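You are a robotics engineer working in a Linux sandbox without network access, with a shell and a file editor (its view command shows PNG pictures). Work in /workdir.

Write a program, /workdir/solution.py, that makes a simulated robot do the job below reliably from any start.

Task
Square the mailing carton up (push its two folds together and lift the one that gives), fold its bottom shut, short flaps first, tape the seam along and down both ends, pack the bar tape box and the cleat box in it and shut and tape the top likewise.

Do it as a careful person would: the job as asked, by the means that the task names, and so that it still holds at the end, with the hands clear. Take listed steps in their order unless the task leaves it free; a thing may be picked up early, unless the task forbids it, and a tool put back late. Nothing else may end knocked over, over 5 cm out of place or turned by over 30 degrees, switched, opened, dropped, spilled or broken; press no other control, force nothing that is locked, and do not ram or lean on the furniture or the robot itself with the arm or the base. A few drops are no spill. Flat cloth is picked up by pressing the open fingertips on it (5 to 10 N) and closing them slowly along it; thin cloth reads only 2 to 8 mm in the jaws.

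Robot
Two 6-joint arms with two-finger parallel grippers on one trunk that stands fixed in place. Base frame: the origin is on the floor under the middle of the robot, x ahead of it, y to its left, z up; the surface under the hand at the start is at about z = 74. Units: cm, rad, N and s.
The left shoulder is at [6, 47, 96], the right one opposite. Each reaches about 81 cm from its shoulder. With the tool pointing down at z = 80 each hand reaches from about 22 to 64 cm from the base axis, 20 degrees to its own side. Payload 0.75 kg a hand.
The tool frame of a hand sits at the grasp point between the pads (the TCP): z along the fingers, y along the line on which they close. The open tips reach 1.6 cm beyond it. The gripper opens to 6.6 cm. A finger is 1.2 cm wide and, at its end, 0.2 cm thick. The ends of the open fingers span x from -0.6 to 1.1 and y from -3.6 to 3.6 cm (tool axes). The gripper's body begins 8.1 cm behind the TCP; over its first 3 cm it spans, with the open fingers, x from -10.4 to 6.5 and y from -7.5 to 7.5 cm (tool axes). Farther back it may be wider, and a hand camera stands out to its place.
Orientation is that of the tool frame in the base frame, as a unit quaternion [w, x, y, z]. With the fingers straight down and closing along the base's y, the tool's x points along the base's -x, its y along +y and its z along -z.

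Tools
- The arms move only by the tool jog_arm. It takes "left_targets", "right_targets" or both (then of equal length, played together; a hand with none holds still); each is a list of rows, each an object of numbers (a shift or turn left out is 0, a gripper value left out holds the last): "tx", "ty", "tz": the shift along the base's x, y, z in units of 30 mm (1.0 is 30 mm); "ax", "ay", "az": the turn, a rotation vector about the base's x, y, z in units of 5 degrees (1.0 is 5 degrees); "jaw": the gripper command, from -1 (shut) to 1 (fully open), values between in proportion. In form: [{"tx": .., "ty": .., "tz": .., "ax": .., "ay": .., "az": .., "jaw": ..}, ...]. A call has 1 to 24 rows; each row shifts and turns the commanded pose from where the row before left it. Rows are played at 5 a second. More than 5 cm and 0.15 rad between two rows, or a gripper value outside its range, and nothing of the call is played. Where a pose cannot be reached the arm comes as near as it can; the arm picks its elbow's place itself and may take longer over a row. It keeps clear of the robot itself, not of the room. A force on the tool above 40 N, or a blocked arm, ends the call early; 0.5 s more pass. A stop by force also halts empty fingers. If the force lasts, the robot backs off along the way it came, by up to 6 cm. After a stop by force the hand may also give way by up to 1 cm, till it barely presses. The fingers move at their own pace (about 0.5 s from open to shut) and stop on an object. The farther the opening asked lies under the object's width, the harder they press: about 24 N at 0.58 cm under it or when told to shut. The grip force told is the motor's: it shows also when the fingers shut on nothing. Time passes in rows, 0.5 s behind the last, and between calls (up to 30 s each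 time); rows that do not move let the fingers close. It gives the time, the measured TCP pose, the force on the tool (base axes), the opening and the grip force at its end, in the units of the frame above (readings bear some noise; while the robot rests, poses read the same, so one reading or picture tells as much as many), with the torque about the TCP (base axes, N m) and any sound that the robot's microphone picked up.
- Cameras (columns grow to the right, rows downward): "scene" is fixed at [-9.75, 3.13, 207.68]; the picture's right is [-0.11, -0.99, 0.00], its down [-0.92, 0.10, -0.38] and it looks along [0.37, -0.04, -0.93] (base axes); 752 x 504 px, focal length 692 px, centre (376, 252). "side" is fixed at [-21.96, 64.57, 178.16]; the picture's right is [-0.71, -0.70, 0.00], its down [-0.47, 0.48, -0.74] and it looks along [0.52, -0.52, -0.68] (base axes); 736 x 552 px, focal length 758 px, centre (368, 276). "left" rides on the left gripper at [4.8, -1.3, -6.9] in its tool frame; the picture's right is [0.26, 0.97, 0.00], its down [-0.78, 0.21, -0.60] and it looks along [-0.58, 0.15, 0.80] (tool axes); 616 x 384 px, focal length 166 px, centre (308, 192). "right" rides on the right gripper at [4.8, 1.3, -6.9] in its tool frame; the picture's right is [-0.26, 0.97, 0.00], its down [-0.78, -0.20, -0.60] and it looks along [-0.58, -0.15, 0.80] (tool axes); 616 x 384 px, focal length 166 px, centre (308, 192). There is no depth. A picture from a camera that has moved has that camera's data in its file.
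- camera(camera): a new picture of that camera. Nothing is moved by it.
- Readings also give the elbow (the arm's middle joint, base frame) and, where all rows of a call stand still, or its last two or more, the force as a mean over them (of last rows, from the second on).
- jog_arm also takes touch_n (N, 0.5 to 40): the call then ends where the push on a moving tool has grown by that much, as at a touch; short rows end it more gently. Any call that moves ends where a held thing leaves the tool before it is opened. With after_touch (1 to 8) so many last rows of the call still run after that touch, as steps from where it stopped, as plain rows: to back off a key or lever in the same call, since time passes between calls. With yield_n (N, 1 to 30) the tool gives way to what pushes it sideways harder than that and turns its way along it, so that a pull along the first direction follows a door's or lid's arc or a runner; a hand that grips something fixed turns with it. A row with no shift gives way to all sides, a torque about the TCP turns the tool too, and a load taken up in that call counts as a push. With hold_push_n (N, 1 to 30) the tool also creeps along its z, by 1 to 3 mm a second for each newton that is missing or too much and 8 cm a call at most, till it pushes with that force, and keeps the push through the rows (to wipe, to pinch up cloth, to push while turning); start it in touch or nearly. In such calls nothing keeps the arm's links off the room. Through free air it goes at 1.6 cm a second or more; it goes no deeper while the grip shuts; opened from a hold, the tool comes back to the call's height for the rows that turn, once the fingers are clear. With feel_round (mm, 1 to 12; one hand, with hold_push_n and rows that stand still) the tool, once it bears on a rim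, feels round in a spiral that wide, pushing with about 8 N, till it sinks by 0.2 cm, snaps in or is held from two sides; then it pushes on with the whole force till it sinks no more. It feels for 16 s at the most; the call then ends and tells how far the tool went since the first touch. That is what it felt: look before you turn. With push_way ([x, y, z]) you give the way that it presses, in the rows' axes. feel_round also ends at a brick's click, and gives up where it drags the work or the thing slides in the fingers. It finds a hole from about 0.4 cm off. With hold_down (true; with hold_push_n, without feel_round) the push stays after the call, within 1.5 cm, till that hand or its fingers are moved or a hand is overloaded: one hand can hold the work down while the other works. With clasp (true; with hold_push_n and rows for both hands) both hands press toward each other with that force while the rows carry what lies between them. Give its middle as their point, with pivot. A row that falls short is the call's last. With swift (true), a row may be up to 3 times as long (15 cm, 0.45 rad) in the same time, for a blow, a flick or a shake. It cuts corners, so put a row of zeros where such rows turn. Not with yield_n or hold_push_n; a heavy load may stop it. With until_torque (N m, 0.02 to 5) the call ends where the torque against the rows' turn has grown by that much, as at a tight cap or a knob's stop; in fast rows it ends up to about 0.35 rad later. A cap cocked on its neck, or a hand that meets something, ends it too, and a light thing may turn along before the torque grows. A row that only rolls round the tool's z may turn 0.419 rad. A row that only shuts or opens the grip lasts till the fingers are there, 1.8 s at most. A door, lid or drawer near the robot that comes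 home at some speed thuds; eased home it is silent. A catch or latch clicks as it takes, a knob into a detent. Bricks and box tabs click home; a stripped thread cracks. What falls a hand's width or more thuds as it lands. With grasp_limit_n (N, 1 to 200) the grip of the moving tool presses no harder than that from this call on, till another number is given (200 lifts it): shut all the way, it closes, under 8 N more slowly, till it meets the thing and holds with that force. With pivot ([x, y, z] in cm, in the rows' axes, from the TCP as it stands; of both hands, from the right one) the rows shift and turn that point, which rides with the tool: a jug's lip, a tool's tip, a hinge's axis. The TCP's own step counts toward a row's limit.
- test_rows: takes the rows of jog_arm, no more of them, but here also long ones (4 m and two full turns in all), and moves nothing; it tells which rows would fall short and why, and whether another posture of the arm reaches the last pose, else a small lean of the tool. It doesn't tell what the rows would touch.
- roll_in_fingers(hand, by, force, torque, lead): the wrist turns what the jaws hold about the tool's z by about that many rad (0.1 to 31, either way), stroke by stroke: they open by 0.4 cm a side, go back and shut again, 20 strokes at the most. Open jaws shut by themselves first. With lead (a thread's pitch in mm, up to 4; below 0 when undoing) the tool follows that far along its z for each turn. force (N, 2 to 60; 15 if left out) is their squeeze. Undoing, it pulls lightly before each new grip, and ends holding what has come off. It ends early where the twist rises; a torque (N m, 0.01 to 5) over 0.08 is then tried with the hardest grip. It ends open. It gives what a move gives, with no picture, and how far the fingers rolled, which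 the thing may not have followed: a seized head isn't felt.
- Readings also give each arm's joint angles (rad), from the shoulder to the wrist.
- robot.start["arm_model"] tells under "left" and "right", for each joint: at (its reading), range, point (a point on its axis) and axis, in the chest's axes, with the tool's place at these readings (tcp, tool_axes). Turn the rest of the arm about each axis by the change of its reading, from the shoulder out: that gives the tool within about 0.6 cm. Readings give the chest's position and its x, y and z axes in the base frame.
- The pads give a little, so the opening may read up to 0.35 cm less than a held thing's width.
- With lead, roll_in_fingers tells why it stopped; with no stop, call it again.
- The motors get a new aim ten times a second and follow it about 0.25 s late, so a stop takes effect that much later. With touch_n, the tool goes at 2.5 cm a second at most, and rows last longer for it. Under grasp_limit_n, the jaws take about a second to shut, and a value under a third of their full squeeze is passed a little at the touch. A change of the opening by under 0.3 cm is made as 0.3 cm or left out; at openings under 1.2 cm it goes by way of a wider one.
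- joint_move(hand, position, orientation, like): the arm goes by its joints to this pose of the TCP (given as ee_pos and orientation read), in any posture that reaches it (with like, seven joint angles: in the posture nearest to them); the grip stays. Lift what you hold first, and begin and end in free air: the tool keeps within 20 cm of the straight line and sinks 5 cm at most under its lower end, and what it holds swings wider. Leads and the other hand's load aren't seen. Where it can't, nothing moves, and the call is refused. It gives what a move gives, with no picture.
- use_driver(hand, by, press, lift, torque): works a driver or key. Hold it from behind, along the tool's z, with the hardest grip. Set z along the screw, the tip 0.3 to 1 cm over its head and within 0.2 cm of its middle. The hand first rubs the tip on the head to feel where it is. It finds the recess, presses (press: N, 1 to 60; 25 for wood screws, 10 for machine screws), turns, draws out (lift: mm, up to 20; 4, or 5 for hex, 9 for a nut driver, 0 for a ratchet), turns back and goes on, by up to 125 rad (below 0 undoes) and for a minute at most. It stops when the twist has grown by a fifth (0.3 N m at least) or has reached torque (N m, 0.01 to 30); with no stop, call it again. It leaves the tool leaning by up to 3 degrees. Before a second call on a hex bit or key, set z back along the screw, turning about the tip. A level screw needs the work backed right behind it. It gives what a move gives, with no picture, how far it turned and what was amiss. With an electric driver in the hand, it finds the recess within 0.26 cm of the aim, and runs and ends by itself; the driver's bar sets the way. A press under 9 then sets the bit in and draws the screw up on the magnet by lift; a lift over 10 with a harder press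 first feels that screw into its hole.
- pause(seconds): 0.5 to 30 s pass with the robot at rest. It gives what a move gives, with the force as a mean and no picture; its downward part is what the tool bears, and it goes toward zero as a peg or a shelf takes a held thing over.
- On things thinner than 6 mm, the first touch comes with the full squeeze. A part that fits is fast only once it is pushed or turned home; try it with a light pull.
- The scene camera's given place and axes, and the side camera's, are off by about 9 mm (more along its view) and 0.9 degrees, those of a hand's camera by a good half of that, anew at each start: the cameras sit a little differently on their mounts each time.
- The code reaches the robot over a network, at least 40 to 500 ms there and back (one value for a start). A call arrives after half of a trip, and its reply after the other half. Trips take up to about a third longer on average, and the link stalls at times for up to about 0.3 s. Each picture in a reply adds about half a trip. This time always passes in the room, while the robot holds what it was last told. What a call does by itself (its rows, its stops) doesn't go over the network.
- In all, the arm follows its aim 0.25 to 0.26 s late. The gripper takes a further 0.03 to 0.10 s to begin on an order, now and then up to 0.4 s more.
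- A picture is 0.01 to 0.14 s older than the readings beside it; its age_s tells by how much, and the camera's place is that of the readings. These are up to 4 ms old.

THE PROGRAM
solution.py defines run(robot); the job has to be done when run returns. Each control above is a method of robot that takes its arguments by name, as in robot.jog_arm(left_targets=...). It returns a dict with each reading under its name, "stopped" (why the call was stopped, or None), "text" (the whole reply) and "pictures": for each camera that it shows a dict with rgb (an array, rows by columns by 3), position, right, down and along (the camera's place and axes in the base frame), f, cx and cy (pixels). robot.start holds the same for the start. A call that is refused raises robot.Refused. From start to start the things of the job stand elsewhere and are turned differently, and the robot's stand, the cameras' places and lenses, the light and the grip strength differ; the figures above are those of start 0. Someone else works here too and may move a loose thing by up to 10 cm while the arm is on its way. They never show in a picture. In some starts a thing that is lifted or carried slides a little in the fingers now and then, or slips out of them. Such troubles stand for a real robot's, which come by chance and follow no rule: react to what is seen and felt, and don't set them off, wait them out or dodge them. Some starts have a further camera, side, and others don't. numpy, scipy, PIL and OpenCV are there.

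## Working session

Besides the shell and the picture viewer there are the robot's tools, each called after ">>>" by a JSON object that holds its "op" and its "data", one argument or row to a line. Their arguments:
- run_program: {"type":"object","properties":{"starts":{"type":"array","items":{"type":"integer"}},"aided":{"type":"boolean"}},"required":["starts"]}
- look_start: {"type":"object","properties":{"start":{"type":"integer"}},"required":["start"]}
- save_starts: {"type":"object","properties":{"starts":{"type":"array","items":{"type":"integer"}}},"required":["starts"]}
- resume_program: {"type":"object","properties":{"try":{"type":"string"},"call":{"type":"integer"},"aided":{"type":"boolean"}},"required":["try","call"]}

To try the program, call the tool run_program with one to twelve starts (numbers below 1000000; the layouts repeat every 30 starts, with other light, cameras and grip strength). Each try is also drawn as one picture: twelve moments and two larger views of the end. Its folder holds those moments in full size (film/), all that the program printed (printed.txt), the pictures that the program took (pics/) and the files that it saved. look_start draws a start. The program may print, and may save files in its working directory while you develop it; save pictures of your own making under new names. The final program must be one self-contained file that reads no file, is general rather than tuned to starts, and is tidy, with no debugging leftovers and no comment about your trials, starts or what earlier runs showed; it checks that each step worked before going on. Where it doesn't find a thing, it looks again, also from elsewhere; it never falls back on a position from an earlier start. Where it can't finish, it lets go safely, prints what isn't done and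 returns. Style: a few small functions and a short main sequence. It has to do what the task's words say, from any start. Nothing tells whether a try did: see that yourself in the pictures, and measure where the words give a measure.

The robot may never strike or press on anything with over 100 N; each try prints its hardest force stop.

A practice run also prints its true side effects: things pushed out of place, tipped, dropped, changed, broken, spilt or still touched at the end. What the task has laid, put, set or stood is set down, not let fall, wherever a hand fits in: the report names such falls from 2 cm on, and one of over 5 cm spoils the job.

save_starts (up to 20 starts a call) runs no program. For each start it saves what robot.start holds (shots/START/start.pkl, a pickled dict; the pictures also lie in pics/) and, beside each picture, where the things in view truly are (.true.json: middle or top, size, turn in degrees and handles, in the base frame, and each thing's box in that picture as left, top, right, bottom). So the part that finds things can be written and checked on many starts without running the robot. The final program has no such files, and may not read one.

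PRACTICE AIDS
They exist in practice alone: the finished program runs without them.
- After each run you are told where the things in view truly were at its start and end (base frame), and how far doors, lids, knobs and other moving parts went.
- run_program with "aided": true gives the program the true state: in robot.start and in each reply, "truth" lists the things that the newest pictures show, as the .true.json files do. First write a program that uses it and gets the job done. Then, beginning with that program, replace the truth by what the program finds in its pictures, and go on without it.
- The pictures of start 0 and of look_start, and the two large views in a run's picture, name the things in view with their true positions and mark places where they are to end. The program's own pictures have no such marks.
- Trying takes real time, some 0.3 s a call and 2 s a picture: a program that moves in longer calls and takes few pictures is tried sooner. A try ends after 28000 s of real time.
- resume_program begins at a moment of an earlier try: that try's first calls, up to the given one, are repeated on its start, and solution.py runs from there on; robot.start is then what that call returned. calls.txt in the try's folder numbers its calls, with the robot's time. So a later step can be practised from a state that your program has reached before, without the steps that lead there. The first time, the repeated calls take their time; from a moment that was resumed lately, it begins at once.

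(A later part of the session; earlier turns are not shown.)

View /workdir/m1.png

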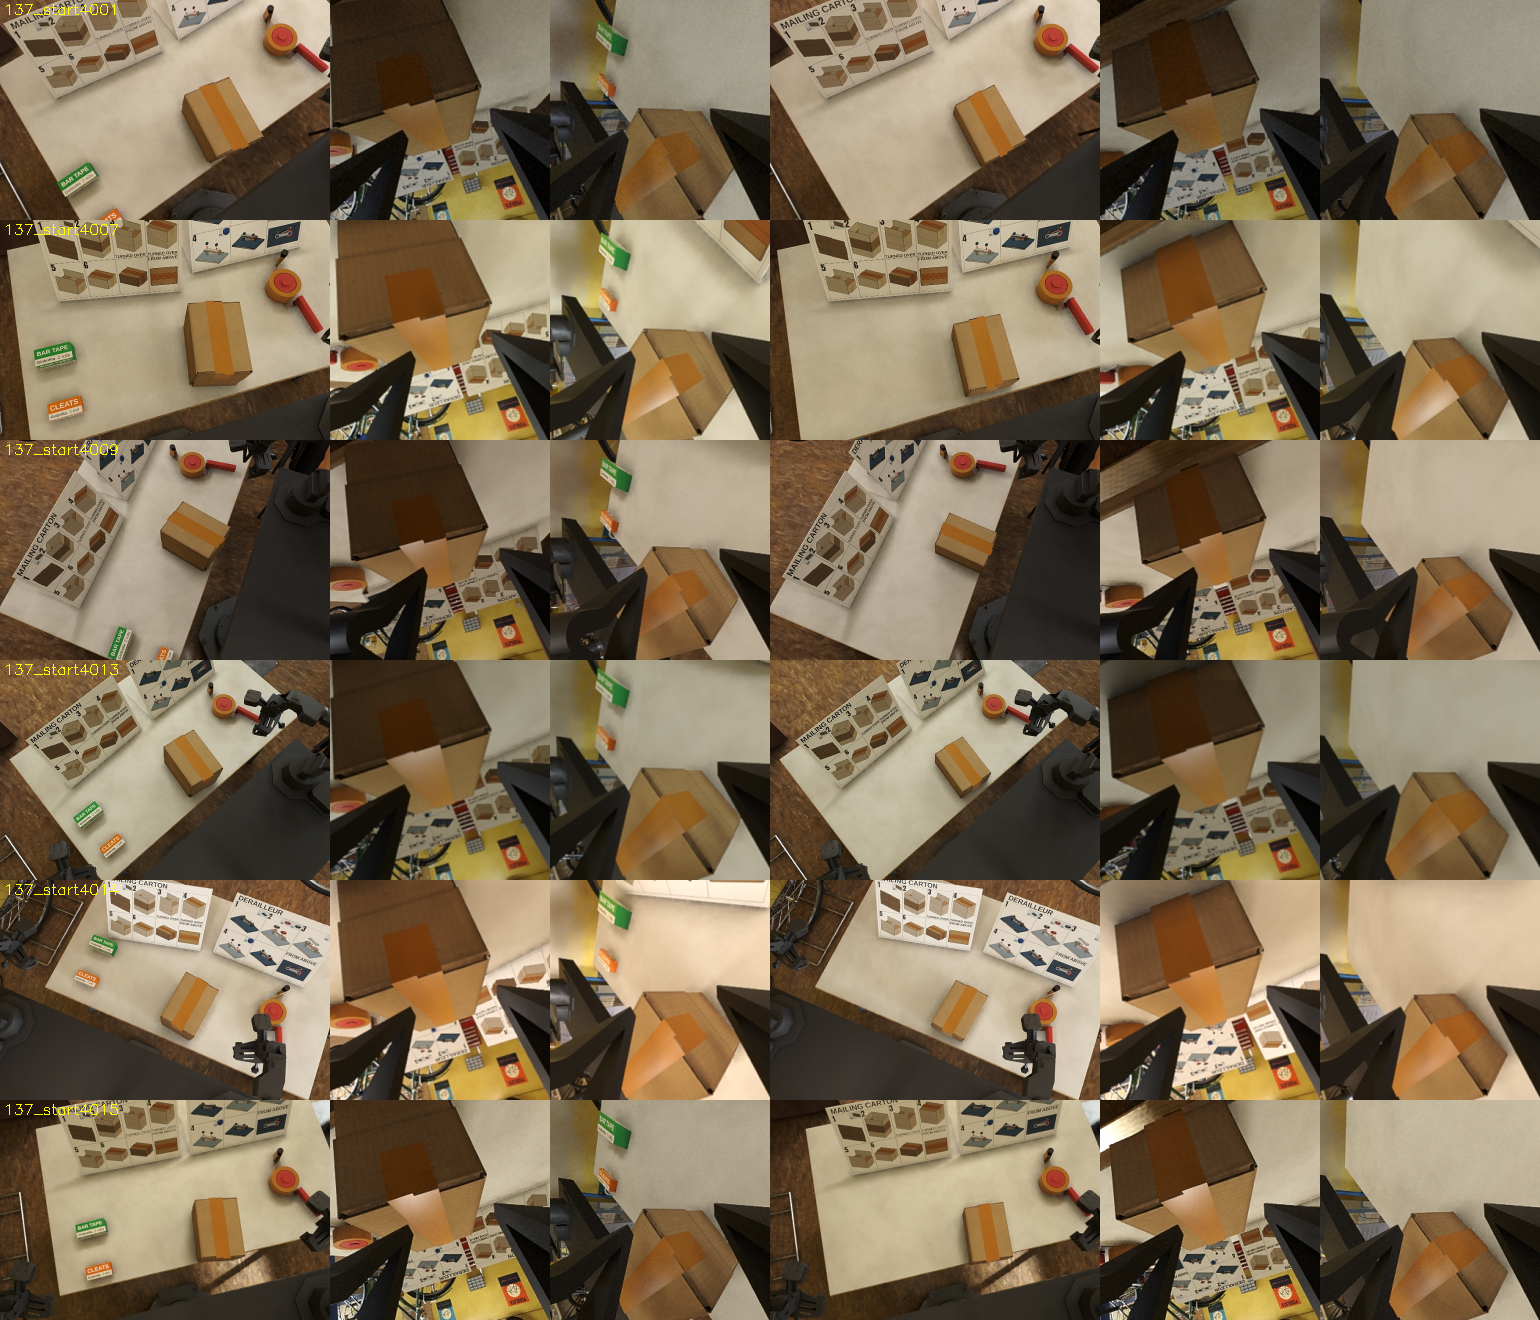

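View /workdir/m2.png

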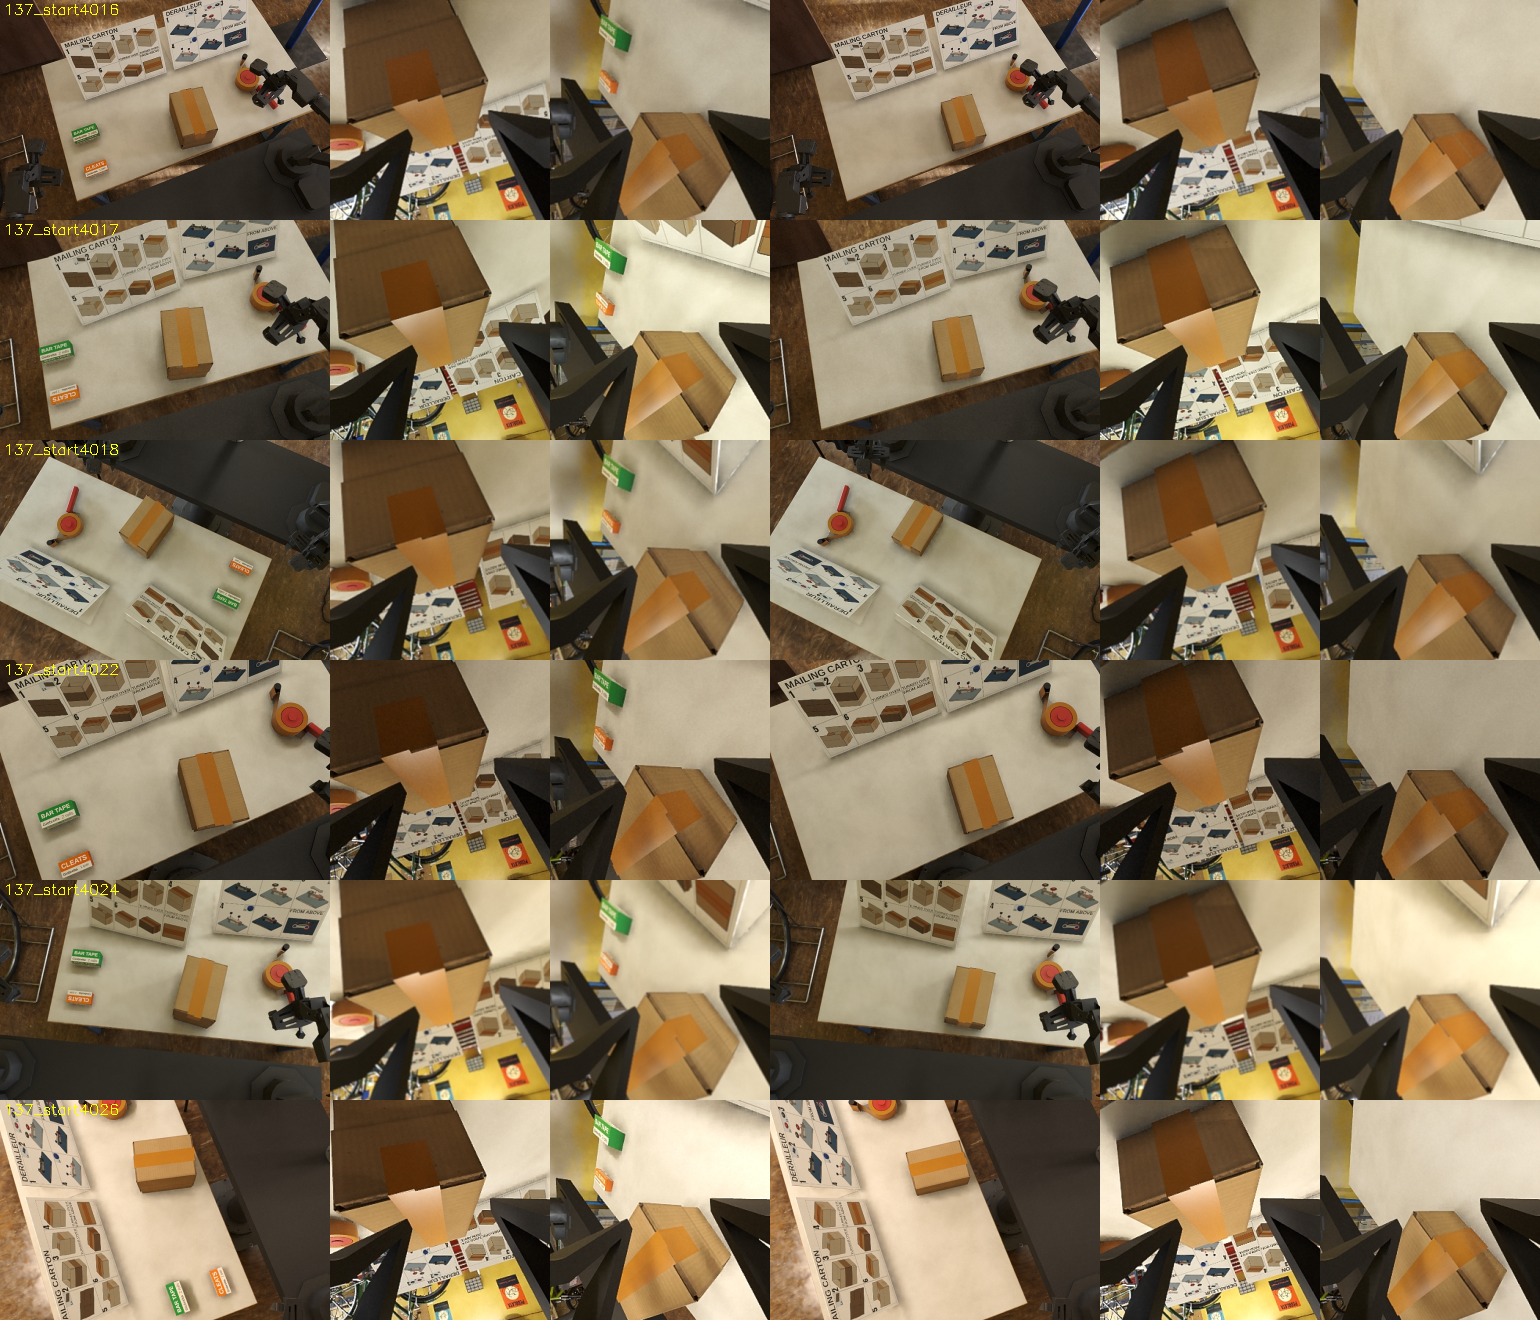

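```bash
cd /workdir && md5sum solution.py hist/final_137.py && wc -l solution.py && python3 -m py_compile solution.py && echo compiled && grep -nE "open\(|pickle|truth|np\.load|imread|imwrite|\.save\(" solution.py | head; ls -dt */ | head
```

```text
cbf2d99b35be16a48c30d53bb43ff965  solution.py
cbf2d99b35be16a48c30d53bb43ff965  hist/final_137.py
1418 solution.py
compiled
__pycache__/
runs/
hist/
dev/
src/
cal/
shots/
pics/
start0/
```

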